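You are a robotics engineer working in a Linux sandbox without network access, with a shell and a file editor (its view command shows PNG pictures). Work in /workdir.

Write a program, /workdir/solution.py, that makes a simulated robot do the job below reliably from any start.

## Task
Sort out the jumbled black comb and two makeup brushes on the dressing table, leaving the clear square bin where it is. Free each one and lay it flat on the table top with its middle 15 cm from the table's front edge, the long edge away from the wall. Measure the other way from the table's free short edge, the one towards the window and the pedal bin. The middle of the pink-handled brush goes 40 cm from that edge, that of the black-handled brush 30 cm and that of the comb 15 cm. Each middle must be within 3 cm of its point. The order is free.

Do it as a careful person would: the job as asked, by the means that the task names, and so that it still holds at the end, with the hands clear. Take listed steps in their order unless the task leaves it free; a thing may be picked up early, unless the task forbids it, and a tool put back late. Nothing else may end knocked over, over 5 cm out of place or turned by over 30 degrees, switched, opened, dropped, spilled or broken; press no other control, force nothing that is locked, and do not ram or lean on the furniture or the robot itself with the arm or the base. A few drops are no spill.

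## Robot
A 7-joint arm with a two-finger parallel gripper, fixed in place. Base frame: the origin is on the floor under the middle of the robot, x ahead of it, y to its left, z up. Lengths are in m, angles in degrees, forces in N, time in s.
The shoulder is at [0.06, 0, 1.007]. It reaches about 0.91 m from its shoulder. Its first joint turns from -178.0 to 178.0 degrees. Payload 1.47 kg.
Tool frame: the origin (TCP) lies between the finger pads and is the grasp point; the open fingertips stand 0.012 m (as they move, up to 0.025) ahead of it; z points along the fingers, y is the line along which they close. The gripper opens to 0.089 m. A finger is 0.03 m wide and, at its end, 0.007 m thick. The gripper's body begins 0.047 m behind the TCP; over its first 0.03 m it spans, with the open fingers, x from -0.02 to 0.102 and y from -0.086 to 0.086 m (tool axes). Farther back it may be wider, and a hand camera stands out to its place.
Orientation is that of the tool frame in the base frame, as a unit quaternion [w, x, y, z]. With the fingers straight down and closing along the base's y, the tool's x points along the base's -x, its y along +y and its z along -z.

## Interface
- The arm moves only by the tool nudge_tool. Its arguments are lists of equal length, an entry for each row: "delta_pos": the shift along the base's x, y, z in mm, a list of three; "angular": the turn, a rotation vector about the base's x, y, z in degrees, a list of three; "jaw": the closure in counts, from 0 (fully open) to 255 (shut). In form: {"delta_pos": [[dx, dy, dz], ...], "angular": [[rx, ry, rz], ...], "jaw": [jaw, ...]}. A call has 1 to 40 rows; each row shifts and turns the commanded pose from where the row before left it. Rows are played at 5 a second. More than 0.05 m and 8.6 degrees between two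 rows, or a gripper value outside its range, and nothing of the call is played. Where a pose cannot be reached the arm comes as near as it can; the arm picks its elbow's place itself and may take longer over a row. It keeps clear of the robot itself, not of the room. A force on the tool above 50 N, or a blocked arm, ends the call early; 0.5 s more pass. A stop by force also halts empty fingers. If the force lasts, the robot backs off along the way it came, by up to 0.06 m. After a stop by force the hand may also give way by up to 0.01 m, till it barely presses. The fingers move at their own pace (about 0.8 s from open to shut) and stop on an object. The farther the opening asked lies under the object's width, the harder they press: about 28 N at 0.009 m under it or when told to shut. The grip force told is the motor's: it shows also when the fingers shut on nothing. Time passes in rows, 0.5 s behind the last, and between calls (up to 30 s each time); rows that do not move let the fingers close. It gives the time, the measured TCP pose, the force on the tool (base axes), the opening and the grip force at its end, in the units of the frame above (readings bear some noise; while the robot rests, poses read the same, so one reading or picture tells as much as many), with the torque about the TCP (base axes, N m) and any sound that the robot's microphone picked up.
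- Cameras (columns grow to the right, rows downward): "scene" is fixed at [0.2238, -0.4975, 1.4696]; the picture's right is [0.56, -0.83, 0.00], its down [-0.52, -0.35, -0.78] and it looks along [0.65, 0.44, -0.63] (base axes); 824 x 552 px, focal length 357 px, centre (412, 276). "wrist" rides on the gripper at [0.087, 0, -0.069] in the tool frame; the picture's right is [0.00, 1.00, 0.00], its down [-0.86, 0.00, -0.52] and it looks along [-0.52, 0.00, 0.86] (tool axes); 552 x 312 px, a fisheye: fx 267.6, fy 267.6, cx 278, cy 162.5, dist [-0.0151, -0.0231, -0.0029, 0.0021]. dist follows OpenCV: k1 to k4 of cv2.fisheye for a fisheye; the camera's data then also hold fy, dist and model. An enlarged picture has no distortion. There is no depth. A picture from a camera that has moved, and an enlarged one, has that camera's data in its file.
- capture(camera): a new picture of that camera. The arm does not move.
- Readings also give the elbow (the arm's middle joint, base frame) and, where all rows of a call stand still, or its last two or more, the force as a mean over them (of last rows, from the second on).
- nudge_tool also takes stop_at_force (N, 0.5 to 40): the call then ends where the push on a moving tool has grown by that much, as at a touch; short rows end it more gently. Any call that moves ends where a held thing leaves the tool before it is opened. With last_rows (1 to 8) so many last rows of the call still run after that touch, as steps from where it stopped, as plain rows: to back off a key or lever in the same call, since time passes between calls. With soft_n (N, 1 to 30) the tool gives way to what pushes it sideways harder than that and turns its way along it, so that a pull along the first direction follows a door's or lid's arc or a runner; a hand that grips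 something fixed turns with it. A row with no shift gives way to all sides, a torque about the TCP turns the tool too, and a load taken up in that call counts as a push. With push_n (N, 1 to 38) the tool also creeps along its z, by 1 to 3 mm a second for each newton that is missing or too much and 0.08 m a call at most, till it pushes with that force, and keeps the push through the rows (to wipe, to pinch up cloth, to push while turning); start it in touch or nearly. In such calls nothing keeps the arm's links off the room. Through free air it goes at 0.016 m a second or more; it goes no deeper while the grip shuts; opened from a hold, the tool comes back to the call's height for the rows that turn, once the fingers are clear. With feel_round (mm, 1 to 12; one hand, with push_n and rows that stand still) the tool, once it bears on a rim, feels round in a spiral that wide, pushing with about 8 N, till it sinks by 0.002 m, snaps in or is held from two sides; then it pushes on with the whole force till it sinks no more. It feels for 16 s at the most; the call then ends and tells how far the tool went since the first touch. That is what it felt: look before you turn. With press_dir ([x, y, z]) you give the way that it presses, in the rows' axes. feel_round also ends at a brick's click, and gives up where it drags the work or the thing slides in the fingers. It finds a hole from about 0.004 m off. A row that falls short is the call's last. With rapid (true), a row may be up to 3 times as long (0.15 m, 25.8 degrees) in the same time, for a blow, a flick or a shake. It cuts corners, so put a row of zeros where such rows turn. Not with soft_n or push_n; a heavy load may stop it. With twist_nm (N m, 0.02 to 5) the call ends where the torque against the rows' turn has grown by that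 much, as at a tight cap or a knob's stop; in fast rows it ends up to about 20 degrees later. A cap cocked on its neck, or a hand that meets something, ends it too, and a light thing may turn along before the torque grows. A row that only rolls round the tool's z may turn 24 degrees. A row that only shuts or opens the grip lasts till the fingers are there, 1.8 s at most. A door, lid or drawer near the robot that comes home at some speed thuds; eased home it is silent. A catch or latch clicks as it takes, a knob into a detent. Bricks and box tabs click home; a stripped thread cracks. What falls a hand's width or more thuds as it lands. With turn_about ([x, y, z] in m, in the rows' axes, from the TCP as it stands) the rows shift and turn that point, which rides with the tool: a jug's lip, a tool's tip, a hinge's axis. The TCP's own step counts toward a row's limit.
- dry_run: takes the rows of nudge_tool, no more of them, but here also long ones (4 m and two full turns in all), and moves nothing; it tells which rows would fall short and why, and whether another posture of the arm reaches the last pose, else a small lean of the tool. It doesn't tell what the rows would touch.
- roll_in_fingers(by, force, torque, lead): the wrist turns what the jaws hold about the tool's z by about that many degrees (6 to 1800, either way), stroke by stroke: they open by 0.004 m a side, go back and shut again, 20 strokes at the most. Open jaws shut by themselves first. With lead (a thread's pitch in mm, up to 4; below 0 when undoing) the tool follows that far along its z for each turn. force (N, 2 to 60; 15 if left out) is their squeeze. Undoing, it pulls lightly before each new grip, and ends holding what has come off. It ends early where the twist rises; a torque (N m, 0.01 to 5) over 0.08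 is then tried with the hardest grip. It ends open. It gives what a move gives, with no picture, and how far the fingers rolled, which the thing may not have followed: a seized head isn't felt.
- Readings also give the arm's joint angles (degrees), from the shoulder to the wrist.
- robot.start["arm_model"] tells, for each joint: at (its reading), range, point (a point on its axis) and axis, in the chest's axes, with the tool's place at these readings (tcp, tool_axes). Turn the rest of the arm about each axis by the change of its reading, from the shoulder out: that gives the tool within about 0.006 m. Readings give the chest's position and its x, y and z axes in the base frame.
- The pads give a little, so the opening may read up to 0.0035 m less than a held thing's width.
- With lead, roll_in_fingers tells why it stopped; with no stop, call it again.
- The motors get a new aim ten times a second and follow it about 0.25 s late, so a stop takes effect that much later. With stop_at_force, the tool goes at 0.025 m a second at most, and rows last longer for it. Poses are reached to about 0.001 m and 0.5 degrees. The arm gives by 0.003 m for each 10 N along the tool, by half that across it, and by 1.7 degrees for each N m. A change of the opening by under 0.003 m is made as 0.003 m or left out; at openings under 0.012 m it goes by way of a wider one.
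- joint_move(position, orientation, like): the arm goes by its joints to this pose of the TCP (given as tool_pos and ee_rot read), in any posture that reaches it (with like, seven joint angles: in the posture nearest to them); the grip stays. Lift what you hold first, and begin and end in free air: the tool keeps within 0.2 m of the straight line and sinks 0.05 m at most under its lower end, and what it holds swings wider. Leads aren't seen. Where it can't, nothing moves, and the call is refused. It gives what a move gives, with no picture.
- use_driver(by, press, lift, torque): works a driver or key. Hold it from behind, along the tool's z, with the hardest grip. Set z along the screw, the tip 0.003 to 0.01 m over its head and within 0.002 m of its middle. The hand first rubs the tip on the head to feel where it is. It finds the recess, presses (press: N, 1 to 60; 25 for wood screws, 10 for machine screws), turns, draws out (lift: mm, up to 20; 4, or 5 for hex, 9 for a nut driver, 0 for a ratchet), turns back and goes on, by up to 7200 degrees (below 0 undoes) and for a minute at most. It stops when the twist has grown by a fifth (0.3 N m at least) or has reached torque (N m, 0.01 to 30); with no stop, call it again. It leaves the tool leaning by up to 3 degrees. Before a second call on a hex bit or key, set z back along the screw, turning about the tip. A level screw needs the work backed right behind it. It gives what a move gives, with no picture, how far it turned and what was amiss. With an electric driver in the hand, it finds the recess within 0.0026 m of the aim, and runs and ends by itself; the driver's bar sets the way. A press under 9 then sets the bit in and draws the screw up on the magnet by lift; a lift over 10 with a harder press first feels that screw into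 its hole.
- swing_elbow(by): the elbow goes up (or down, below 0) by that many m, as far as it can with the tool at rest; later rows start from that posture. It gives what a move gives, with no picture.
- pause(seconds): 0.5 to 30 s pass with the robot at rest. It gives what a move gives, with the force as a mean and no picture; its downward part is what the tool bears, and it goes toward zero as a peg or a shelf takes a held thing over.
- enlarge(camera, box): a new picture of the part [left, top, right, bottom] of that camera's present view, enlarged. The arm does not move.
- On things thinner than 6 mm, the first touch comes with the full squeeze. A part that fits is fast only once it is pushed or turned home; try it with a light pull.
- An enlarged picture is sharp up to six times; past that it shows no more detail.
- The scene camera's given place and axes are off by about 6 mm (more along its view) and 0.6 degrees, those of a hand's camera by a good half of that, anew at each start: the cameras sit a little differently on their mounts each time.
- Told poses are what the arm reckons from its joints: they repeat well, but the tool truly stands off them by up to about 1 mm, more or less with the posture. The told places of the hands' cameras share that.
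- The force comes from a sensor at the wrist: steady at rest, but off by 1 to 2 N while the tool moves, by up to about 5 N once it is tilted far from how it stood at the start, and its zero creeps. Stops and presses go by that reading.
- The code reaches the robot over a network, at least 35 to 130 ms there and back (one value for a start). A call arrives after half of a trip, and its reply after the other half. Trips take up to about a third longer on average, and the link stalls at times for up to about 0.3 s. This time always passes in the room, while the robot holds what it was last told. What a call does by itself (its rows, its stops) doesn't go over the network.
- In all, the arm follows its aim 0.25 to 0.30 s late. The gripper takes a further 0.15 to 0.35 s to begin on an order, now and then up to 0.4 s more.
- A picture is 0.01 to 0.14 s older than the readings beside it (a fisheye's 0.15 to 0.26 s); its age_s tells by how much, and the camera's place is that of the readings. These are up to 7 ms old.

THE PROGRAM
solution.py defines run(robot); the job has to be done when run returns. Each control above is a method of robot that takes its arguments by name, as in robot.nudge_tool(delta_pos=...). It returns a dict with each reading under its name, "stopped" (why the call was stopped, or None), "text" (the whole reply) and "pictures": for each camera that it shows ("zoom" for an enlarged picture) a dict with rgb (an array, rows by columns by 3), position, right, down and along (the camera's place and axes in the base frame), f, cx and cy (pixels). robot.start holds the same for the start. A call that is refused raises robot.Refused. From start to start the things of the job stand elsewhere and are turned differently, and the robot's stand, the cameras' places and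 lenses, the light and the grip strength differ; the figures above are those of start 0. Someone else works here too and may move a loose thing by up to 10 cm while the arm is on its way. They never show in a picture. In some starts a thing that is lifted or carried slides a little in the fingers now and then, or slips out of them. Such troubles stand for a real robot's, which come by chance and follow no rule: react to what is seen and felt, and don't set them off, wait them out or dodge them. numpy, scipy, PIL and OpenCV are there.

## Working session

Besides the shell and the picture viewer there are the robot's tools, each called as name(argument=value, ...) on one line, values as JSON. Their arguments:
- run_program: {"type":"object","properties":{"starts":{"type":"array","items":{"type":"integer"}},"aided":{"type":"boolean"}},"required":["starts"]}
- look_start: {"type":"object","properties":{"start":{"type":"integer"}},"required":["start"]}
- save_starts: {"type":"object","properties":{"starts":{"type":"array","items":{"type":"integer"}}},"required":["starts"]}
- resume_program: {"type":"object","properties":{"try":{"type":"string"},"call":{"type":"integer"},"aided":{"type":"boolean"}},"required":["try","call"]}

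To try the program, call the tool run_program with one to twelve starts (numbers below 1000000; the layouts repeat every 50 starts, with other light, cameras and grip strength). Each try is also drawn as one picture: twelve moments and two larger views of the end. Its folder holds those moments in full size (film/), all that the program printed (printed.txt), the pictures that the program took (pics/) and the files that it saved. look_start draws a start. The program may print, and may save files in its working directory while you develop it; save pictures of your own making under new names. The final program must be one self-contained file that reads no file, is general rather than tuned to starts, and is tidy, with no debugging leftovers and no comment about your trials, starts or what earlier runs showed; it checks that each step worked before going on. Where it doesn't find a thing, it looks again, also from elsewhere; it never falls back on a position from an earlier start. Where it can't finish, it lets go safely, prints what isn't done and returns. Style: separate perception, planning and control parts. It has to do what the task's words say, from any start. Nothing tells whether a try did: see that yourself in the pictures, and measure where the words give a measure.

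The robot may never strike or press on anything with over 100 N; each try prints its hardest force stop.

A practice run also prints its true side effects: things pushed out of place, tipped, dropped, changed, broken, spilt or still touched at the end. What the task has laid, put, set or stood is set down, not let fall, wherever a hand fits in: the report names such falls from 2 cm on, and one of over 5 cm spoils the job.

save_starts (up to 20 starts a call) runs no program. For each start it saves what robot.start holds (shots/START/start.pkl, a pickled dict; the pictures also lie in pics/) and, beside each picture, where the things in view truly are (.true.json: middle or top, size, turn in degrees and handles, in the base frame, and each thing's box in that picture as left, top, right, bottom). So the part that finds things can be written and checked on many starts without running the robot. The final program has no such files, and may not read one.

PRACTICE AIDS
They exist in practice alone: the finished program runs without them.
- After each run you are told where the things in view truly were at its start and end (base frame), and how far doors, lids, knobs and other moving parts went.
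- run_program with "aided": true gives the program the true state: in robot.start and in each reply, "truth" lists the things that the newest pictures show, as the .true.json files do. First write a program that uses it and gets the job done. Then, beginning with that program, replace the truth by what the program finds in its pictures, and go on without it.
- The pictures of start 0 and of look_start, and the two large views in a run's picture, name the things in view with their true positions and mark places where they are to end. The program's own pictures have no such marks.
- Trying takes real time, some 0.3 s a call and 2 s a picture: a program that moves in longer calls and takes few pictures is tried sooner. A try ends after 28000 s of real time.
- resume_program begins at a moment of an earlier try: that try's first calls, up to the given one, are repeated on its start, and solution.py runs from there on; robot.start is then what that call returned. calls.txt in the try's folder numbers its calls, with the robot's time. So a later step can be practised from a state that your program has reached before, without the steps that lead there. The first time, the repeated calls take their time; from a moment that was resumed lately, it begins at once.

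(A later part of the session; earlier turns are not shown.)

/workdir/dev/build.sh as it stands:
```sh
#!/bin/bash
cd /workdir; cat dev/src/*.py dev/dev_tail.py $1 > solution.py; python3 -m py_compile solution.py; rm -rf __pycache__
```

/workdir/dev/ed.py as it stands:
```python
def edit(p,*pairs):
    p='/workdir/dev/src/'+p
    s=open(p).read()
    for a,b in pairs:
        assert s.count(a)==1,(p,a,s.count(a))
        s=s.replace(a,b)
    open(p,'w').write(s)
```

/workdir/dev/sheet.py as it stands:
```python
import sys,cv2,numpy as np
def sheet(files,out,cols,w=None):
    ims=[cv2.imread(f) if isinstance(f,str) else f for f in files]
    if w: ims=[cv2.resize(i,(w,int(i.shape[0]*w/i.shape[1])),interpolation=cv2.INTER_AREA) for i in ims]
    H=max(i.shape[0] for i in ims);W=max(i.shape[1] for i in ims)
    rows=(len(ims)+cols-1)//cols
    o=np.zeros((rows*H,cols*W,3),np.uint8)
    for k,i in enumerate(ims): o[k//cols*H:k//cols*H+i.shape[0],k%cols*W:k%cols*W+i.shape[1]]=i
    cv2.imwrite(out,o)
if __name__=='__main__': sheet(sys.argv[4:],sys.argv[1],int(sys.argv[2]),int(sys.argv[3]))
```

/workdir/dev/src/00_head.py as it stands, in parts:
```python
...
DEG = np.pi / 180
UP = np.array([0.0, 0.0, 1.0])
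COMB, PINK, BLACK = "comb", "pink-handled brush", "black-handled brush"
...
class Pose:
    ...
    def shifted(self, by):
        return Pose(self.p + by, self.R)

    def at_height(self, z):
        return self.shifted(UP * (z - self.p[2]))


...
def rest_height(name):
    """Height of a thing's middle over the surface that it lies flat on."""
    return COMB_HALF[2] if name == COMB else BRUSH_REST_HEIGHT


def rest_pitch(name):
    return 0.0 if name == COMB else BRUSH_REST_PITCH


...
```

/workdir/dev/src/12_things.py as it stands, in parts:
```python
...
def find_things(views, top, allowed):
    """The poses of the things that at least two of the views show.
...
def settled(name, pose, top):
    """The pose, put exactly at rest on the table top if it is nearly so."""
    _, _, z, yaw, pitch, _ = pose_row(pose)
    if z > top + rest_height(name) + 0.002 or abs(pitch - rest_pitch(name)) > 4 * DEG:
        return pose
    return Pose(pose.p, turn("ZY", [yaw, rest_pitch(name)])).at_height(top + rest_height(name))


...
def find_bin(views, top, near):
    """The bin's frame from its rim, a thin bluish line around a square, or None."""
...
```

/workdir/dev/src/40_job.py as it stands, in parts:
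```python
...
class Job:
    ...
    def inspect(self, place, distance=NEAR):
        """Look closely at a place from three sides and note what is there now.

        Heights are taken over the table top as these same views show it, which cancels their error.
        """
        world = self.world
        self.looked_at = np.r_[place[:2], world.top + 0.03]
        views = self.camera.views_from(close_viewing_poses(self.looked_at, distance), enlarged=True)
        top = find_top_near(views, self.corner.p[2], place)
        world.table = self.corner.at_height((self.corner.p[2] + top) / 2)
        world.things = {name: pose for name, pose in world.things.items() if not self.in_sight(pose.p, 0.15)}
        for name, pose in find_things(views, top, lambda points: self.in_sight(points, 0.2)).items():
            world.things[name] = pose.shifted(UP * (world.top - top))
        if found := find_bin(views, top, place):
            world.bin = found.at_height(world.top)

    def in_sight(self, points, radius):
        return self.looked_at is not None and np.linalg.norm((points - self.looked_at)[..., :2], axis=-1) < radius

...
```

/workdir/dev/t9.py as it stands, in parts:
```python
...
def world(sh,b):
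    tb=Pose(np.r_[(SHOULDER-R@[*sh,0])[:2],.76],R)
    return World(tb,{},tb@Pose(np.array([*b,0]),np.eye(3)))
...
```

```bash
cd /workdir/dev && cat src/20_plan.py; cat drop_tail.py; cat hem_tail.py
```

```text
# ======================================================================================
# Planning
# ======================================================================================

ARM_LENGTH, WRIST_OFFSET, HAND_LENGTH = 0.648, 0.076, 0.247


@dataclass(frozen=True, eq=False)
class Grasp:
    tool: Pose      # the tool's pose at the grasp
    width: float    # the thing's width between the pads
    opening: float  # the opening with which the fingers come down
    by_touch: bool  # whether the fingertips have to feel for the surface under the thing
    cost: float


@dataclass(frozen=True, eq=False)
class Transfer:
    name: str
    grasp: Grasp
    held: Pose      # the thing's pose in the tool frame
    release: Pose   # the tool's pose when the thing is let go
    lying: Pose     # the thing's pose afterwards
    cost: float


@dataclass(frozen=True, eq=False)
class Shove:
    tool: Pose         # the tool's pose with the shut fingertips on the thing
    shift: np.ndarray  # the level way along which they draw it
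    cost: float


def spare_reach(tool):
    """How much farther the arm could stretch with the tool at this pose."""
    offset = tool.to_local(SHOULDER) + [0.0, 0.0, HAND_LENGTH]
    return ARM_LENGTH - np.hypot(np.hypot(offset[0], offset[1]) - WRIST_OFFSET, offset[2])


def lean_and_twist(tool):
    """Split the tool's orientation into a lean from the vertical (a rotation vector) and a twist.

    The twist is zero with the camera on the side away from the robot, where the last joint
    stands in the middle of its range.
    """
    z = tool.R[:, 2]
    lean = unit(np.cross(-UP, z)) * np.arccos(np.clip(-z[2], -1, 1))
    x = Rotation.from_rotvec(-lean).apply(tool.R[:, 0])
    return lean, wrap(heading(x) - heading(tool.p - SHOULDER))


def tool_path(start, end, step, angle_step, twist_now=None):
    """Poses on the straight way to end, turning so that the last joint keeps off its stops."""
    (lean0, twist0), (lean1, twist1) = lean_and_twist(start), lean_and_twist(end)
    if twist_now is not None:
        twist0 = twist_now + wrap(twist0 - twist_now)
    bearing = heading(start.p - SHOULDER)
    spin = wrap(heading(end.p - SHOULDER) - bearing) + twist1 - twist0
    angle = abs(spin) + np.linalg.norm(lean1 - lean0)
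    count = int(max(np.linalg.norm(end.p - start.p) / step, angle / angle_step)) + 1
    return [Pose(start.p + t * (end.p - start.p),
                 Rotation.from_rotvec(lean0 + t * (lean1 - lean0)).as_matrix()
                 @ turn("z", bearing + twist0 + t * spin) @ FINGERS_DOWN)
            for t in np.arange(1, count + 1) / count]


def viewing_pose(target, distance, lean, twist=0.0):
    """The tool pose that points the camera at target, leaning outward by more if the reach asks it."""
    bearing = heading(target - SHOULDER)
    for angle in np.arange(lean, 80 * DEG, 2 * DEG):
        R = turn("ZYZ", [bearing, -angle, twist]) @ FINGERS_DOWN
        tool = Pose(target - R @ (CAMERA_PLACE + distance * CAMERA_AXIS), R)
        if spare_reach(tool) > 0.025:
            break
    return tool


def close_viewing_poses(target, distance):
    """Three poses whose views of target are well apart in both directions."""
    middle = viewing_pose(target, distance, 18 * DEG)
    lean = min(np.linalg.norm(lean_and_twist(middle)[0]) + 12 * DEG, 60 * DEG)
    return [viewing_pose(target, distance, lean, twist * DEG) for twist in (-45, 45)] + [middle]


def posture_cost(tool):
    """How awkward a pose is for the arm; infinite where it is out of reach."""
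    lean, twist = lean_and_twist(tool)
    spare, tilt = spare_reach(tool), np.linalg.norm(lean)
    if spare < 0.004 or abs(twist) > 150 * DEG or tilt > 62 * DEG:
        return np.inf
    return (tilt / (30 * DEG)) ** 2 + 0.4 * (twist / (90 * DEG)) ** 2 + (max(0.0, 0.035 - spare) / 0.015) ** 2


def thing_spheres(name, pose):
    """Spheres (x, y, z, radius) that fill a thing."""
    if name == COMB:
        x, y = np.meshgrid(np.linspace(-1, 1, 24), np.linspace(-1, 1, 5))
        centres = np.column_stack([x.ravel(), y.ravel(), np.zeros(x.size)]) * (COMB_HALF - COMB_HALF[2])
        radii = np.full(len(centres), COMB_HALF[2])
    else:
        x = np.linspace(0.003 - BRUSH_HALF, BRUSH_HALF - 0.012, 30)
        centres, radii = np.outer(x, [1, 0, 0]), np.where(x > 0.045, BRUSH_HEAD_RADIUS, brush_radius(x))
    return np.column_stack([pose.to_world(centres), radii])


def bin_spheres(pose):
    """Spheres (x, y, z, radius) along the walls of the bin, whose frame lies on the table."""
    t, one = np.linspace(-1, 1, 22), np.ones(22)
    ring = np.column_stack([np.r_[t, t, one, -one], np.r_[one, -one, t, t], np.zeros(88)])
    centres = np.concatenate([ring * (BIN_FOOT_HALF + h * (BIN_HALF - 0.002 - BIN_FOOT_HALF))
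                              + UP * h * (BIN_HEIGHT - 0.002) for h in (0.1, 0.4, 0.7, 1.0)])
    return np.column_stack([pose.to_world(centres), np.full(len(centres), 0.002)])


def hand_clearance(tool, opening, spheres):
    """The least distance between the hand and these spheres."""
    boxes, centres = hand_boxes(opening), tool.to_local(spheres[:, :3])[:, None]
    gaps = np.maximum(np.maximum(boxes[:, 0] - centres, centres - boxes[:, 1]), 0)
    return np.min(np.linalg.norm(gaps, axis=2) - spheres[:, 3:], initial=1.0)


def level_gaps(a, b):
    """The distances between each sphere of a and each of b, as seen from above."""
    return np.linalg.norm(a[:, None, :2] - b[:, :2], axis=2) - a[:, 3:] - b[:, 3]


def hand_bottom(tool, *openings):
    """Height of the hand's lowest point at any of these openings."""
    return min(tool.to_world(box_corners(hand_boxes(o)))[..., 2].min() for o in openings)


@dataclass(eq=False)
class World:
    """What is known of the scene.

    The table's frame lies on its top in the free front corner, with x towards the wall and y
    along the front edge.
    """
    table: Pose
    things: dict
    bin: Pose = None

    @property
    def top(self):
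        return self.table.p[2]

    def goal(self, name):
        return self.table.to_world([*GOALS[name], rest_height(name)])

    def miss(self, name):
        return np.linalg.norm((self.things[name].p - self.goal(name))[:2])

    def lies_flat(self, name):
        """Whether the thing lies level on the table top itself, and on none of the others."""
        _, _, z, _, pitch, _ = pose_row(self.things[name])
        return (z < self.top + rest_height(name) + 0.009 and abs(pitch - rest_pitch(name)) < 6 * DEG
                and not any(name in self.lying_on(other) for other in self.things))

    def is_laid(self, name, tolerance):
        return name in self.things and self.miss(name) < tolerance and self.lies_flat(name)

    def in_bin(self, point):
        return self.bin is not None and np.abs(self.bin.to_local(point)[:2]).max() < BIN_HALF

    def obstacles(self, but=None):
        spheres = [thing_spheres(name, pose) for name, pose in self.things.items() if name != but]
        if self.bin is not None:
            spheres.append(bin_spheres(self.bin))
        return np.concatenate(spheres + [np.zeros((0, 4))])

    def lying_on(self, name):
        """The things that cross over this one."""
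        low, found = thing_spheres(name, self.things[name]), []
        for other in self.things.keys() - {name}:
            high = thing_spheres(other, self.things[other])
            i, j = np.nonzero(level_gaps(low, high) < 0)
            if len(i) and np.mean(high[j, 2] - low[i, 2]) > 0.002:
                found.append(other)
        return found


def grip_in_thing(station, bite, pitch, roll, flip):
    """The tool's orientation and the middle of the fingertips in a thing's frame.

    The thing's axis crosses the pads around x = station, and their leading corner passes the axis
    by bite.
    """
    R = turn("x", roll) @ turn("z", flip) @ turn("y", -pitch) @ FINGERS_DOWN
    sin, cos = abs(np.sin(pitch)), np.cos(pitch)
    covered = min(2 * FINGER_HALF_WIDTH, bite / max(sin, 1e-6))
    contact = np.array([np.sign(pitch) * (covered / 2 - FINGER_HALF_WIDTH), 0, (covered / 2 * sin - bite) / cos])
    return Pose(np.array([station, 0, 0]) - R @ contact, R)


def grasp_choices(name):
    """Ways to take a thing: its width there, the fingertips' pose in its frame, and a cost."""
    if name == COMB:
        stations, best_station, rolls = np.arange(-0.07, 0.071, 0.01), 0.0, [0.0]
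        bites = {0.013: 0.0, 0.009: 1.5, 0.005: 4.0, COMB_HALF[2]: 8.0}
    else:
        stations, best_station, rolls = np.arange(-0.065, 0.026, 0.01), -0.012, np.arange(-30, 31, 10) * DEG
        bites = {0.013: 0.0, 0.008: 0.6, 0.005: 3.0}
    for station, pitch, roll, flip, bite in itertools.product(
            stations, np.arange(-40, 51, 5) * DEG, rolls, (0, np.pi), bites):
        under_pads = station + np.array([-0.01, 0.0, 0.01])
        width = 2 * (COMB_HALF[1] if name == COMB else brush_radius(under_pads).max())
        cost = (((station - best_station) / 0.03) ** 2 + (pitch / (15 * DEG + 25 * bite)) ** 2
                + (roll / (25 * DEG)) ** 2 + bites[bite])
        yield width, grip_in_thing(station, bite, pitch, roll, flip), cost


def plan_grasps(world, name, failed):
    """Grasps that the arm reaches with the hand clear of all else, best first.

    Grasps like the failed ones come late.
    """
    pose, obstacles = world.things[name], world.obstacles(name)
    obstacles = obstacles[np.linalg.norm(obstacles[:, :3] - pose.p, axis=1) < 0.25]
    grasps = []
    for width, grip, cost in grasp_choices(name):
        tips = pose @ grip
        tool = tips.shifted(-tips.R[:, 2] * fingertip_reach(width))
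        if spare_reach(tool) < 0 or not np.isfinite(cost := cost + posture_cost(tool)):
            continue
        cost += sum(3.0 for other in failed if np.linalg.norm(other.tool.p - tool.p) < 0.012)
        floor = world.top + BIN_FLOOR * world.in_bin(tips.p)
        for play, play_cost in ((0.022, 0.0), (0.014, 1.0), (0.008, 4.0)):
            room_below = hand_bottom(tool, width, width + play) - floor
            if room_below < -0.001:
                continue
            clearance = hand_clearance(tool, width + play, obstacles)
            if clearance > 0.0:
                by_touch = room_below < 0.0015
                tight = (max(0.0, 0.010 - clearance) / 0.004) ** 2 + play_cost + 1.0 * by_touch
                grasps.append(Grasp(tool, width, width + play, by_touch, cost + tight))
            if clearance > 0.007:
                break
    return sorted(grasps, key=lambda grasp: grasp.cost)


def plan_lying_poses(world, name):
    """Poses, with their costs, in which a thing lies at its goal and clear of all else.

    Square to the front edge is best, as that leaves the most room between neighbours.
    """
    obstacles, poses = world.obstacles(name), []
    for yaw, aside in itertools.product(np.arange(0, 360, 15) * DEG, (0.0, -0.014, 0.014)):
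        lying = Pose(world.goal(name) + aside * world.table.R[:, 1],
                     world.table.R @ turn("ZY", [yaw, rest_pitch(name)]))
        clearance = level_gaps(thing_spheres(name, lying), obstacles).min(initial=1.0)
        if clearance > 0.003:
            poses.append((6 * abs(np.sin(yaw)) + 5.0 * bool(aside) + (max(0.0, 0.02 - clearance) / 0.007) ** 2, lying))
    return sorted(poses, key=lambda pose: pose[0])


def plan_transfers(world, name, failed):
    """Ways to take a thing and lay it at its goal, best first."""
    lying_poses, obstacles, transfers = plan_lying_poses(world, name), world.obstacles(name), []
    for grasp in plan_grasps(world, name, failed):
        held = grasp.tool.inverse() @ world.things[name]
        if name != COMB:  # a round thing may be laid with any side up, so with the pads upright
            axis = held.R[:, 0]
            normal = unit(np.cross(axis, [0, 1, 0])) * -np.sign(axis[0])
            held = Pose(held.p, np.column_stack([axis, np.cross(normal, axis), normal]))
        best = None
        for cost, lying in lying_poses:
            if best is not None and grasp.cost + cost > best.cost:
                break
            tool = lying @ held.inverse()
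            tool = tool.shifted(UP * max(0.0, world.top - hand_bottom(tool, grasp.width)))
            cost += grasp.cost + posture_cost(tool)
            if cost < (best.cost if best else np.inf) and hand_clearance(tool, grasp.opening, obstacles) > 0.004:
                best = Transfer(name, grasp, held, tool, lying, cost)
        if best is not None:
            transfers.append(best)
        if len(transfers) >= 80:
            break
    return sorted(transfers, key=lambda transfer: transfer.cost)


def plan_carry(world, transfer):
    """Tool poses from over the grasp to over the goal that keep the load just clear of all else."""
    obstacles = world.obstacles(transfer.name)
    corners = box_corners(hand_boxes(transfer.grasp.width)).reshape(-1, 3)
    load = np.concatenate([thing_spheres(transfer.name, transfer.held), np.pad(corners, ((0, 0), (0, 1)))])
    path = [transfer.grasp.tool] + tool_path(transfer.grasp.tool, transfer.release, 0.018, 5 * DEG)
    heights, ground = [], world.top + (BIN_HEIGHT if world.bin is None else 0.0)
    for tool in path:
        spheres = np.column_stack([tool.to_world(load[:, :3]), load[:, 3]])
        below = np.where(level_gaps(spheres, obstacles) < 0.03, obstacles[:, 2] + obstacles[:, 3], ground)
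        heights.append(tool.p[2] + 0.02 + np.max(below.max(axis=1, initial=ground) - spheres[:, 2] + spheres[:, 3]))
    heights[0] = max(heights[0], path[0].p[2] + 0.015)
    heights = np.maximum.accumulate(heights[::-1])[::-1]
    for i in range(1, len(heights)):
        heights[i] = max(heights[i], heights[i - 1] - 0.012)
    return [tool.at_height(z) for tool, z in zip(path, heights)]


def shove_ways(world, name):
    """Level shifts, with their costs, that take a thing into the open without pushing anything else.

    A brush goes only lengthwise, as it would otherwise roll away.
    """
    pose, obstacles = world.things[name], world.obstacles(name)

    def gap(shift):
        return level_gaps(thing_spheres(name, pose.shifted(shift)), obstacles).min(initial=0.0)

    for angle, length in itertools.product(range(0, 360, 45 if name == COMB else 180), (0.05, 0.08, 0.11)):
        shift = length * level(heading(pose.R[:, 0]) + angle * DEG)
        on_table = world.table.to_local(pose.p + shift)[:2].min() > 0.08
        if on_table and min(gap(t * shift) for t in np.linspace(0.2, 1, 5)) > gap(np.zeros(3)) - 0.006:
            room = level_gaps(np.r_[pose.p + shift, 0.0][None], obstacles).min(initial=0.07)
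            yield shift, 20 * length - 100 * room


def plan_shoves(world, name):
    """Ways to draw a hemmed-in thing into the open under the shut fingertips, best first."""
    if not world.lies_flat(name) or world.in_bin(world.things[name].p):
        return []
    ways, obstacles, shoves = list(shove_ways(world, name)), world.obstacles(name), []
    thickness = COMB_HALF[2] if name == COMB else brush_radius(0.0)
    for aside, roll, pitch, twist in itertools.product(
            (0.0, -0.009, 0.009), (0, -10, 10), range(-30, 31, 10), (-90, 90)):
        tips = world.things[name] @ Pose(np.array([0.0, aside, thickness]),
                                         turn("XYZ", np.array([roll, pitch, twist]) * DEG) @ FINGERS_DOWN)
        tool = tips.shifted(-tips.R[:, 2] * fingertip_reach(0.0))
        for shift, cost in ways:
            cost += max(posture_cost(tool), posture_cost(tool.shifted(shift))) + 1.0 * bool(aside) + 3.0 * bool(roll)
            clearance = min(hand_clearance(tool.shifted(t * shift), 0.0, obstacles) for t in (0, 0.5, 1))
            if np.isfinite(cost) and clearance > 0.0:
                shoves.append(Shove(tool, shift, cost + (max(0.0, 0.008 - clearance) / 0.003) ** 2))
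    return sorted(shoves, key=lambda shove: shove.cost)


def above(world, tool):
    """The pose straight over this one at which the empty hand is clear of everything."""
    obstacles = world.obstacles()
    highest = np.max(obstacles[:, 2] + obstacles[:, 3], initial=world.top + BIN_HEIGHT)
    return tool.shifted(UP * max(0.05, highest + 0.035 - hand_bottom(tool, 0.02, FULL_OPENING)))


# deliberate drops
_move=Arm.move;_rng=None;DROPPED={}
_co2=Job.carry_out
def co2(self,t,h,p):
    global _rng
    if _rng is None: _rng=np.random.default_rng(int(self.arm.robot.start['pictures']['wrist']['rgb'].sum())+SEED)
    self.arm.drop=None
    if t.name not in DROPPED and _rng.random()<PDROP:
        k=int(_rng.random()**1.5*len(p));self.arm.drop=(p,k)
    DROPPED[t.name]=1
    return _co2(self,t,h,p)
Job.carry_out=co2
def move2(self,*w,**k):
    d=getattr(self,'drop',None)
    if d and len(w)>1 and w[0] is d[0][1]:
        self.drop=None
        if d[1]: _move(self,*w[:d[1]],**k)
        j=self.width;tr('DROP at',d[1],'of',len(w));print('DEVDROP',self.current.name,d[1],len(w))
        self.set_opening(j+0.012);self.rest();self.set_opening(max(j-0.012,0))
        return False
    return _move(self,*w,**k)
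Arm.move=move2
SEED=0;PDROP=0.8

# lay a thing beside the bin (or the pink brush) and push it up against it
_co3=Job.carry_out;_tt=Job.try_transfer;DONE=set()
def tt(self,name,c):
    w=self.world;arm=self.arm
    if name in DONE: return _tt(self,name,c)
    DONE.add(name);g=GOALS[name]
    b=w.table.to_local(w.bin.p)
    if name==BLACK: q=w.table.to_local(w.things[PINK].p);x,y=q[0],q[1]-.022
    else: x,y=b[0]-.015,b[1]-BIN_FOOT_HALF-(.024 if name==COMB else .018)
    GOALS[name]=(x,y-.05);_tt(self,name,99);GOALS[name]=g
    R=min((w.table.R@turn('XYZ',[25*DEG,-l*DEG,t*DEG])@FINGERS_DOWN for t in(0,180) for l in (0,10,20,30)),key=lambda R:posture_cost(Pose(w.table.to_world([x,y-.03,.025]),R)))
    def at(yy):
        t=Pose(w.table.to_world([x,yy,0])-R[:,2]*.025,R);return t.shifted(UP*(.7612-hand_bottom(t,0)+(name!=COMB)*.001))
    half=.02 if name==COMB else .007
    arm.set_opening(0);arm.move(above(w,at(y-.11)),at(y-.11).shifted(.01*UP));arm.move(at(y-.11),step=.002,stop_at_force=4)
    arm.move(at(y-half-(.0 if name==COMB else .006)),step=.003);arm.move(at(y-.07),above(w,at(y-.07)),step=.01)
    print('DEV hemmed',name);self.inspect(w.table.to_world([x,y,0]))
    return True
Job.try_transfer=tt
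```

```bash
cd /workdir/dev && cat > /tmp/e1.py <<'EOF'
import sys; sys.path.insert(0,'/workdir/dev')
from ed import edit
edit('40_job.py',
('''        """Look closely at a place from three sides and note what is there now.

        Heights are taken over the table top as these same views show it, which cancels their error.
        """
''','''        """Look closely at a place from three sides and note what is there now."""
'''),
('''        for name, pose in find_things(views, top, lambda points: self.in_sight(points, 0.2)).items():
            world.things[name] = pose.shifted(UP * (world.top - top))
        if found := find_bin(views, top, place):
            world.bin = found.at_height(world.top)
''','''        world.things.update(find_things(views, world.top, lambda points: self.in_sight(points, 0.2)))
        world.bin = find_bin(views, world.top, place) or world.bin
'''))
edit('12_things.py',
('''    if z > top + rest_height(name) + 0.002 or abs(pitch - rest_pitch(name)) > 4 * DEG:
''','''    if z > top + rest_height(name) + (0.007 if name == COMB else 0.005) or abs(pitch - rest_pitch(name)) > 4 * DEG:
'''))
EOF
python3 /tmp/e1.py && ./build.sh && ls /workdir/runs; sed -n 1,40p lib.py
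```

```text
002_start1
004_start13
005_start13
006_start13
007_start13
007_start8
008_start13
009_start0
009_start11
009_start12
009_start16
009_start18
009_start3
009_start6
009_start9
010_start11
010_start18
010_start3
010_start5
010_start7
011_start11
011_start12
011_start8
012_start0
012_start1
012_start13
012_start14
012_start18
012_start2
012_start20
012_start22
012_start27
012_start3
012_start4
012_start9
013_start55
013_start56
013_start57
013_start60
013_start65
013_start66
013_start67
013_start69
014_start2
014_start4
014_start56
014_start67
015_start10
015_start2
015_start21
import glob,pickle,sys,time
sys.path.insert(0,'/workdir/dev')
from sheet import sheet
for f in sorted(glob.glob('/workdir/dev/src/*.py')): exec(compile(open(f).read(),f,'exec'))
RUNS=sorted(glob.glob('/workdir/runs/007_start8')+glob.glob('/workdir/runs/009_*')+glob.glob('/workdir/runs/010_*'))
def load(r): return pickle.load(open(r+'/log.pkl','rb'))
def mk(l,e=np.zeros(3)): return View(l['pic'],Pose(l['p'],l['R']),l['w'],e)
def tpose(x):
    t=x['tilt']*DEG;p=np.linspace(0,min(t,np.pi-t,1.2),200);r=np.arccos(np.clip(np.cos(t)/np.cos(p),-1,1));s=np.array(x['size'])
    e=s[0]*np.sin(p)+(s[1]*abs(np.sin(r))+s[2]*abs(np.cos(r)))*np.cos(p)-(x['foot_top_z'][1]-x['foot_top_z'][0])
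    return Pose(np.array(x['centre']),turn('ZY',[x['yaw']*DEG,p[np.argmin(abs(e))]]))
def ttable(T):
    t=T['dressing table'];R=turn('z',(t['yaw']+90)*DEG)
    return Pose(np.array(t['top'])-R@[.38,.715,0],R)
np.set_printoptions(suppress=True,linewidth=200,precision=3)
DBG=[]
```

run_program(starts=[101,102,103,104,105,106,107,108,109,110,111,112])

```text
start 101: the program ran to its end; ended at 209 s after 122 calls; force stops 0; side effects: none; picture: runs/016_start101/film.png
truly, at the start (base frame, m): comb middle [0.567, 0.624, 0.816], turned 35.0 degrees; dressing table top [0.502, 0.771, 0.76], turned -45.0 degrees; makeup brush middle [0.554, 0.629, 0.792], turned -89.0 degrees; makeup brush middle [0.56, 0.631, 0.779], turned 0.0 degrees; square bin middle [0.56, 0.631, 0.787], turned -45.0 degrees
truly, at the end (base frame, m): comb middle [0.745, 0.202, 0.762], turned 45.0 degrees; dressing table top [0.502, 0.771, 0.76], turned -45.0 degrees; makeup brush middle [0.569, 0.381, 0.775], turned -134.0 degrees; makeup brush middle [0.638, 0.31, 0.776], turned 46.0 degrees; beauty fridge door middle [0.94, 0.517, 0.902], turned to 0.0 degrees (shut 0.0, open 115.0); square bin middle [0.56, 0.64, 0.787], turned -45.0 degrees
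truly, parts that move: kitchen scale tare button slides from 0 (shut) to 2 (open) mm: -0 at the start, -0 to -0 on the way, -0 at the end; beauty fridge door turns from 0 (shut) to 115 (open) degrees: 0 at the start, 0 to 0 on the way, 0 at the end; upper table drawer slides from 0 (shut) to 460 (open) mm: 0 at the start, 0 to 0 on the way, 0 at the end
The comb and both brushes lie at their places.

start 102: the program ran to its end; ended at 205 s after 122 calls; force stops 0; side effects: none; picture: runs/016_start102/film.png
truly, at the start (base frame, m): comb middle [0.36, 0.487, 0.816], turned 35.0 degrees; dressing table top [0.431, 0.771, 0.76], turned -45.0 degrees; makeup brush middle [0.347, 0.492, 0.792], turned -89.0 degrees; makeup brush middle [0.353, 0.494, 0.779], turned 0.0 degrees
truly, at the end (base frame, m): comb middle [0.674, 0.206, 0.762], turned 45.0 degrees; dressing table top [0.431, 0.771, 0.76], turned -45.0 degrees; makeup brush middle [0.496, 0.384, 0.775], turned -133.0 degrees; makeup brush middle [0.567, 0.313, 0.776], turned 46.0 degrees; beauty fridge door middle [0.869, 0.517, 0.902], turned to 0.0 degrees (shut 0.0, open 115.0); square bin middle [0.353, 0.494, 0.787], turned -45.0 degrees; beauty fridge switch middle [0.947, 0.518, 1.041], slid to 0.012 (shut 0.0, open 0.012)
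truly, parts that move: kitchen scale tare button slides from 0 (shut) to 2 (open) mm: -0 at the start, -0 to -0 on the way, -0 at the end; beauty fridge door turns from 0 (shut) to 115 (open) degrees: 0 at the start, 0 to 0 on the way, 0 at the end; beauty fridge switch slides from 0 (shut) to 12 (open) mm: 12 at the start, 12 to 12 on the way, 12 at the end
The comb and both brushes lie at their places.

start 103: the program ran to its end; ended at 208 s after 123 calls; force stops 0; side effects: none; picture: runs/016_start103/film.png
truly, at the start (base frame, m): comb middle [0.499, 0.627, 0.816], turned 35.0 degrees; dressing table top [0.431, 0.771, 0.76], turned -45.0 degrees; makeup brush middle [0.486, 0.632, 0.792], turned -89.0 degrees; makeup brush middle [0.492, 0.634, 0.779], turned 0.0 degrees; square bin middle [0.492, 0.634, 0.787], turned -45.0 degrees
truly, at the end (base frame, m): comb middle [0.67, 0.205, 0.762], turned 45.0 degrees; dressing table top [0.431, 0.771, 0.76], turned -45.0 degrees; makeup brush middle [0.494, 0.384, 0.775], turned -133.0 degrees; makeup brush middle [0.564, 0.312, 0.776], turned 46.0 degrees; beauty fridge door middle [0.869, 0.517, 0.902], turned to 0.0 degrees (shut 0.0, open 115.0); square bin middle [0.492, 0.634, 0.787], turned -45.0 degrees
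truly, parts that move: kitchen scale tare button slides from 0 (shut) to 2 (open) mm: -0 at the start, -0 to -0 on the way, -0 at the end; beauty fridge door turns from 0 (shut) to 115 (open) degrees: 0 at the start, 0 to 0 on the way, 0 at the end; upper table drawer slides from 0 (shut) to 460 (open) mm: 0 at the start, 0 to 0 on the way, 0 at the end
The comb and both brushes lie at their places.

start 104: the program ran to its end; ended at 236 s after 145 calls; force stops 0; side effects: none; picture: runs/016_start104/film.png
truly, at the start (base frame, m): comb middle [0.515, 0.643, 0.816], turned 35.0 degrees; dressing table top [0.431, 0.771, 0.76], turned -45.0 degrees; makeup brush middle [0.503, 0.648, 0.792], turned -89.0 degrees; makeup brush middle [0.508, 0.65, 0.779], turned 0.0 degrees
truly, at the end (base frame, m): comb middle [0.67, 0.208, 0.762], turned 45.0 degrees; dressing table top [0.431, 0.771, 0.76], turned -45.0 degrees; makeup brush middle [0.495, 0.387, 0.775], turned -134.0 degrees; makeup brush middle [0.56, 0.312, 0.775], turned 44.0 degrees; beauty fridge door middle [0.869, 0.517, 0.902], turned to 0.0 degrees (shut 0.0, open 115.0); square bin middle [0.508, 0.65, 0.787], turned -45.0 degrees
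truly, parts that move: kitchen scale tare button slides from 0 (shut) to 2 (open) mm: -0 at the start, -0 to -0 on the way, -0 at the end; beauty fridge door turns from 0 (shut) to 115 (open) degrees: 0 at the start, 0 to 0 on the way, 0 at the end; cleanser bottle pump slides from 0 (shut) to 12 (open) mm: -0 at the start, -0 to -0 on the way, -0 at the end; upper table drawer slides from 0 (shut) to 460 (open) mm: 0 at the start, 0 to 0 on the way, 0 at the end
The black-handled brush slipped out of the fingers; looking for it.
The comb and both brushes lie at their places.

start 105: the program ran to its end; ended at 201 s after 122 calls; force stops 0; side effects: none; picture: runs/016_start105/film.png
truly, at the start (base frame, m): comb middle [0.441, 0.498, 0.816], turned 35.0 degrees; dressing table top [0.431, 0.7, 0.76], turned -45.0 degrees; makeup brush middle [0.428, 0.503, 0.792], turned -89.0 degrees; makeup brush middle [0.434, 0.505, 0.779], turned 0.0 degrees; square bin middle [0.434, 0.505, 0.787], turned -45.0 degrees
truly, at the end (base frame, m): comb middle [0.67, 0.136, 0.762], turned 45.0 degrees; dressing table top [0.431, 0.7, 0.76], turned -45.0 degrees; makeup brush middle [0.494, 0.315, 0.775], turned -133.0 degrees; makeup brush middle [0.565, 0.244, 0.776], turned 45.0 degrees; beauty fridge door middle [0.869, 0.446, 0.902], turned to 0.0 degrees (shut 0.0, open 115.0); square bin middle [0.434, 0.505, 0.787], turned -45.0 degrees; beauty fridge switch middle [0.947, 0.447, 1.041], slid to 0.012 (shut 0.0, open 0.012)
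truly, parts that move: kitchen scale tare button slides from 0 (shut) to 2 (open) mm: -0 at the start, -0 to -0 on the way, -0 at the end; beauty fridge door turns from 0 (shut) to 115 (open) degrees: 0 at the start, 0 to 0 on the way, 0 at the end; beauty fridge switch slides from 0 (shut) to 12 (open) mm: 12 at the start, 12 to 12 on the way, 12 at the end
The comb and both brushes lie at their places.

start 106: the program ran to its end; ended at 201 s after 124 calls; force stops 0; side effects: none; picture: runs/016_start106/film.png
truly, at the start (base frame, m): comb middle [0.511, 0.568, 0.816], turned 35.0 degrees; dressing table top [0.431, 0.7, 0.76], turned -45.0 degrees; makeup brush middle [0.499, 0.573, 0.792], turned -89.0 degrees; makeup brush middle [0.504, 0.575, 0.779], turned 0.0 degrees; lip balm stick cap middle [0.283, 0.792, 0.816], turned -25.0 degrees; lip balm stick cap middle [0.233, 0.813, 0.816], turned -45.0 degrees; lip balm stick middle [0.283, 0.792, 0.792], turned -25.0 degrees; lip balm stick middle [0.233, 0.813, 0.792], turned -45.0 degrees; square bin middle [0.504, 0.575, 0.787], turned -45.0 degrees
truly, at the end (base frame, m): comb middle [0.673, 0.131, 0.762], turned 44.0 degrees; dressing table top [0.431, 0.7, 0.76], turned -45.0 degrees; makeup brush middle [0.499, 0.312, 0.775], turned -134.0 degrees; makeup brush middle [0.57, 0.237, 0.776], turned 45.0 degrees; beauty fridge door middle [0.869, 0.446, 0.902], turned to 0.0 degrees (shut 0.0, open 115.0); beauty fridge switch middle [0.948, 0.447, 1.041], slid to 0.012 (shut 0.0, open 0.012); square bin middle [0.505, 0.573, 0.787], turned -45.0 degrees
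truly, parts that move: kitchen scale tare button slides from 0 (shut) to 2 (open) mm: -0 at the start, -0 to -0 on the way, -0 at the end; beauty fridge door turns from 0 (shut) to 115 (open) degrees: 0 at the start, 0 to 0 on the way, 0 at the end; cleanser bottle pump slides from 0 (shut) to 12 (open) mm: -0 at the start, -0 to -0 on the way, -0 at the end; upper table drawer slides from 0 (shut) to 460 (open) mm: 0 at the start, 0 to 0 on the way, 0 at the end; beauty fridge switch slides from 0 (shut) to 12 (open) mm: 12 at the start, 12 to 12 on the way, 12 at the end
The comb and both brushes lie at their places.

start 107: the program ran to its end; ended at 209 s after 122 calls; force stops 0; side effects: none; picture: runs/016_start107/film.png
truly, at the start (base frame, m): comb middle [0.44, 0.497, 0.816], turned 35.0 degrees; dressing table top [0.466, 0.736, 0.76], turned -45.0 degrees; makeup brush middle [0.428, 0.502, 0.792], turned -89.0 degrees; makeup brush middle [0.433, 0.504, 0.779], turned 0.0 degrees; square bin middle [0.433, 0.504, 0.787], turned -45.0 degrees
truly, at the end (base frame, m): comb middle [0.706, 0.175, 0.762], turned 45.0 degrees; dressing table top [0.466, 0.736, 0.76], turned -45.0 degrees; makeup brush middle [0.529, 0.351, 0.775], turned -133.0 degrees; makeup brush middle [0.6, 0.28, 0.776], turned 45.0 degrees; beauty fridge door middle [0.904, 0.482, 0.902], turned to 0.0 degrees (shut 0.0, open 115.0); square bin middle [0.433, 0.504, 0.787], turned -45.0 degrees
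truly, parts that move: kitchen scale tare button slides from 0 (shut) to 2 (open) mm: -0 at the start, -0 to -0 on the way, -0 at the end; beauty fridge door turns from 0 (shut) to 115 (open) degrees: 0 at the start, 0 to 0 on the way, 0 at the end
The comb and both brushes lie at their places.

start 108: the program ran to its end; ended at 205 s after 122 calls; force stops 0; side effects: none; picture: runs/016_start108/film.png
truly, at the start (base frame, m): comb middle [0.868, 0.04, 0.816], turned -10.0 degrees; dressing table top [0.9, 0.19, 0.76], turned -90.0 degrees; makeup brush middle [0.863, 0.052, 0.792], turned -134.0 degrees; makeup brush middle [0.868, 0.05, 0.779], turned -45.0 degrees
truly, at the end (base frame, m): comb middle [0.672, -0.38, 0.762], turned 0.0 degrees; dressing table top [0.9, 0.19, 0.76], turned -90.0 degrees; makeup brush middle [0.673, -0.127, 0.775], turned -179.0 degrees; makeup brush middle [0.672, -0.228, 0.776], turned 0.0 degrees; beauty fridge door middle [1.03, -0.299, 0.902], turned to 0.0 degrees (shut 0.0, open 115.0); beauty fridge switch middle [1.086, -0.354, 1.041], slid to 0.012 (shut 0.0, open 0.012); square bin middle [0.868, 0.05, 0.787], turned -90.0 degrees
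truly, parts that move: kitchen scale tare button slides from 0 (shut) to 2 (open) mm: -0 at the start, -0 to -0 on the way, -0 at the end; beauty fridge door turns from 0 (shut) to 115 (open) degrees: 0 at the start, 0 to 0 on the way, 0 at the end; cleanser bottle pump slides from 0 (shut) to 12 (open) mm: -0 at the start, -0 to -0 on the way, -0 at the end; upper table drawer slides from 0 (shut) to 460 (open) mm: 0 at the start, 0 to 0 on the way, 0 at the end; beauty fridge switch slides from 0 (shut) to 12 (open) mm: 12 at the start, 12 to 12 on the way, 12 at the end
The comb and both brushes lie at their places.

start 109: the program ran to its end; ended at 209 s after 122 calls; force stops 0; side effects: none; picture: runs/016_start109/film.png
truly, at the start (base frame, m): comb middle [0.35, 0.478, 0.816], turned 35.0 degrees; dressing table top [0.466, 0.806, 0.76], turned -45.0 degrees; makeup brush middle [0.338, 0.483, 0.792], turned -89.0 degrees; makeup brush middle [0.344, 0.485, 0.779], turned 0.0 degrees
truly, at the end (base frame, m): comb middle [0.708, 0.244, 0.762], turned 45.0 degrees; dressing table top [0.466, 0.806, 0.76], turned -45.0 degrees; makeup brush middle [0.529, 0.422, 0.775], turned -133.0 degrees; makeup brush middle [0.601, 0.349, 0.776], turned 45.0 degrees; beauty fridge door middle [0.904, 0.553, 0.902], turned to 0.0 degrees (shut 0.0, open 115.0); square bin middle [0.344, 0.484, 0.787], turned -45.0 degrees
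truly, parts that move: upper table drawer slides from 0 (shut) to 460 (open) mm: 0 at the start, 0 to 0 on the way, 0 at the end; beauty fridge door turns from 0 (shut) to 115 (open) degrees: 0 at the start, 0 to 0 on the way, 0 at the end; kitchen scale tare button slides from 0 (shut) to 2 (open) mm: -0 at the start, -0 to -0 on the way, -0 at the end
The comb and both brushes lie at their places.

start 110: the program ran to its end; ended at 208 s after 124 calls; force stops 0; side effects: none; picture: runs/016_start110/film.png
truly, at the start (base frame, m): comb middle [0.449, 0.577, 0.816], turned 35.0 degrees; dressing table top [0.431, 0.771, 0.76], turned -45.0 degrees; makeup brush middle [0.437, 0.582, 0.792], turned -89.0 degrees; makeup brush middle [0.443, 0.584, 0.779], turned 0.0 degrees
truly, at the end (base frame, m): comb middle [0.67, 0.207, 0.762], turned 45.0 degrees; dressing table top [0.431, 0.771, 0.76], turned -45.0 degrees; makeup brush middle [0.493, 0.387, 0.775], turned -133.0 degrees; makeup brush middle [0.565, 0.315, 0.776], turned 45.0 degrees; beauty fridge door middle [0.869, 0.517, 0.902], turned to 0.0 degrees (shut 0.0, open 115.0); square bin middle [0.442, 0.582, 0.787], turned -45.0 degrees
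truly, parts that move: kitchen scale tare button slides from 0 (shut) to 2 (open) mm: -0 at the start, -0 to -0 on the way, -0 at the end; beauty fridge door turns from 0 (shut) to 115 (open) degrees: 0 at the start, 0 to 0 on the way, 0 at the end; upper table drawer slides from 0 (shut) to 460 (open) mm: 0 at the start, 0 to 0 on the way, 0 at the end
The comb and both brushes lie at their places.

start 111: the program ran to its end; ended at 201 s after 124 calls; force stops 0; side effects: none; picture: runs/016_start111/film.png
truly, at the start (base frame, m): comb middle [0.589, 0.575, 0.816], turned 35.0 degrees; dressing table top [0.537, 0.736, 0.76], turned -45.0 degrees; makeup brush middle [0.576, 0.58, 0.792], turned -89.0 degrees; makeup brush middle [0.582, 0.582, 0.779], turned 0.0 degrees; square bin middle [0.582, 0.582, 0.787], turned -45.0 degrees
truly, at the end (base frame, m): comb middle [0.781, 0.169, 0.762], turned 45.0 degrees; dressing table top [0.537, 0.736, 0.76], turned -45.0 degrees; makeup brush middle [0.603, 0.349, 0.775], turned -133.0 degrees; makeup brush middle [0.676, 0.277, 0.776], turned 45.0 degrees; beauty fridge door middle [0.975, 0.482, 0.902], turned to 0.0 degrees (shut 0.0, open 115.0); square bin middle [0.582, 0.582, 0.787], turned -45.0 degrees
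truly, parts that move: kitchen scale tare button slides from 0 (shut) to 2 (open) mm: -0 at the start, -0 to -0 on the way, -0 at the end; beauty fridge door turns from 0 (shut) to 115 (open) degrees: 0 at the start, 0 to 0 on the way, 0 at the end; upper table drawer slides from 0 (shut) to 460 (open) mm: 0 at the start, 0 to 0 on the way, 0 at the end
The comb and both brushes lie at their places.

start 112: the program ran to its end; ended at 207 s after 124 calls; force stops 0; side effects: none; picture: runs/016_start112/film.png
truly, at the start (base frame, m): comb middle [0.452, 0.579, 0.816], turned 35.0 degrees; dressing table top [0.431, 0.771, 0.76], turned -45.0 degrees; makeup brush middle [0.439, 0.584, 0.792], turned -89.0 degrees; makeup brush middle [0.445, 0.586, 0.779], turned 0.0 degrees; square bin middle [0.445, 0.586, 0.787], turned -45.0 degrees
truly, at the end (base frame, m): comb middle [0.673, 0.208, 0.762], turned 45.0 degrees; dressing table top [0.431, 0.771, 0.76], turned -45.0 degrees; makeup brush middle [0.493, 0.385, 0.775], turned -133.0 degrees; makeup brush middle [0.564, 0.312, 0.776], turned 45.0 degrees; beauty fridge door middle [0.869, 0.517, 0.902], turned to 0.0 degrees (shut 0.0, open 115.0); square bin middle [0.445, 0.585, 0.787], turned -45.0 degrees
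truly, parts that move: kitchen scale tare button slides from 0 (shut) to 2 (open) mm: -0 at the start, -0 to -0 on the way, -0 at the end; beauty fridge door turns from 0 (shut) to 115 (open) degrees: 0 at the start, 0 to 0 on the way, 0 at the end
The comb and both brushes lie at their places.
```

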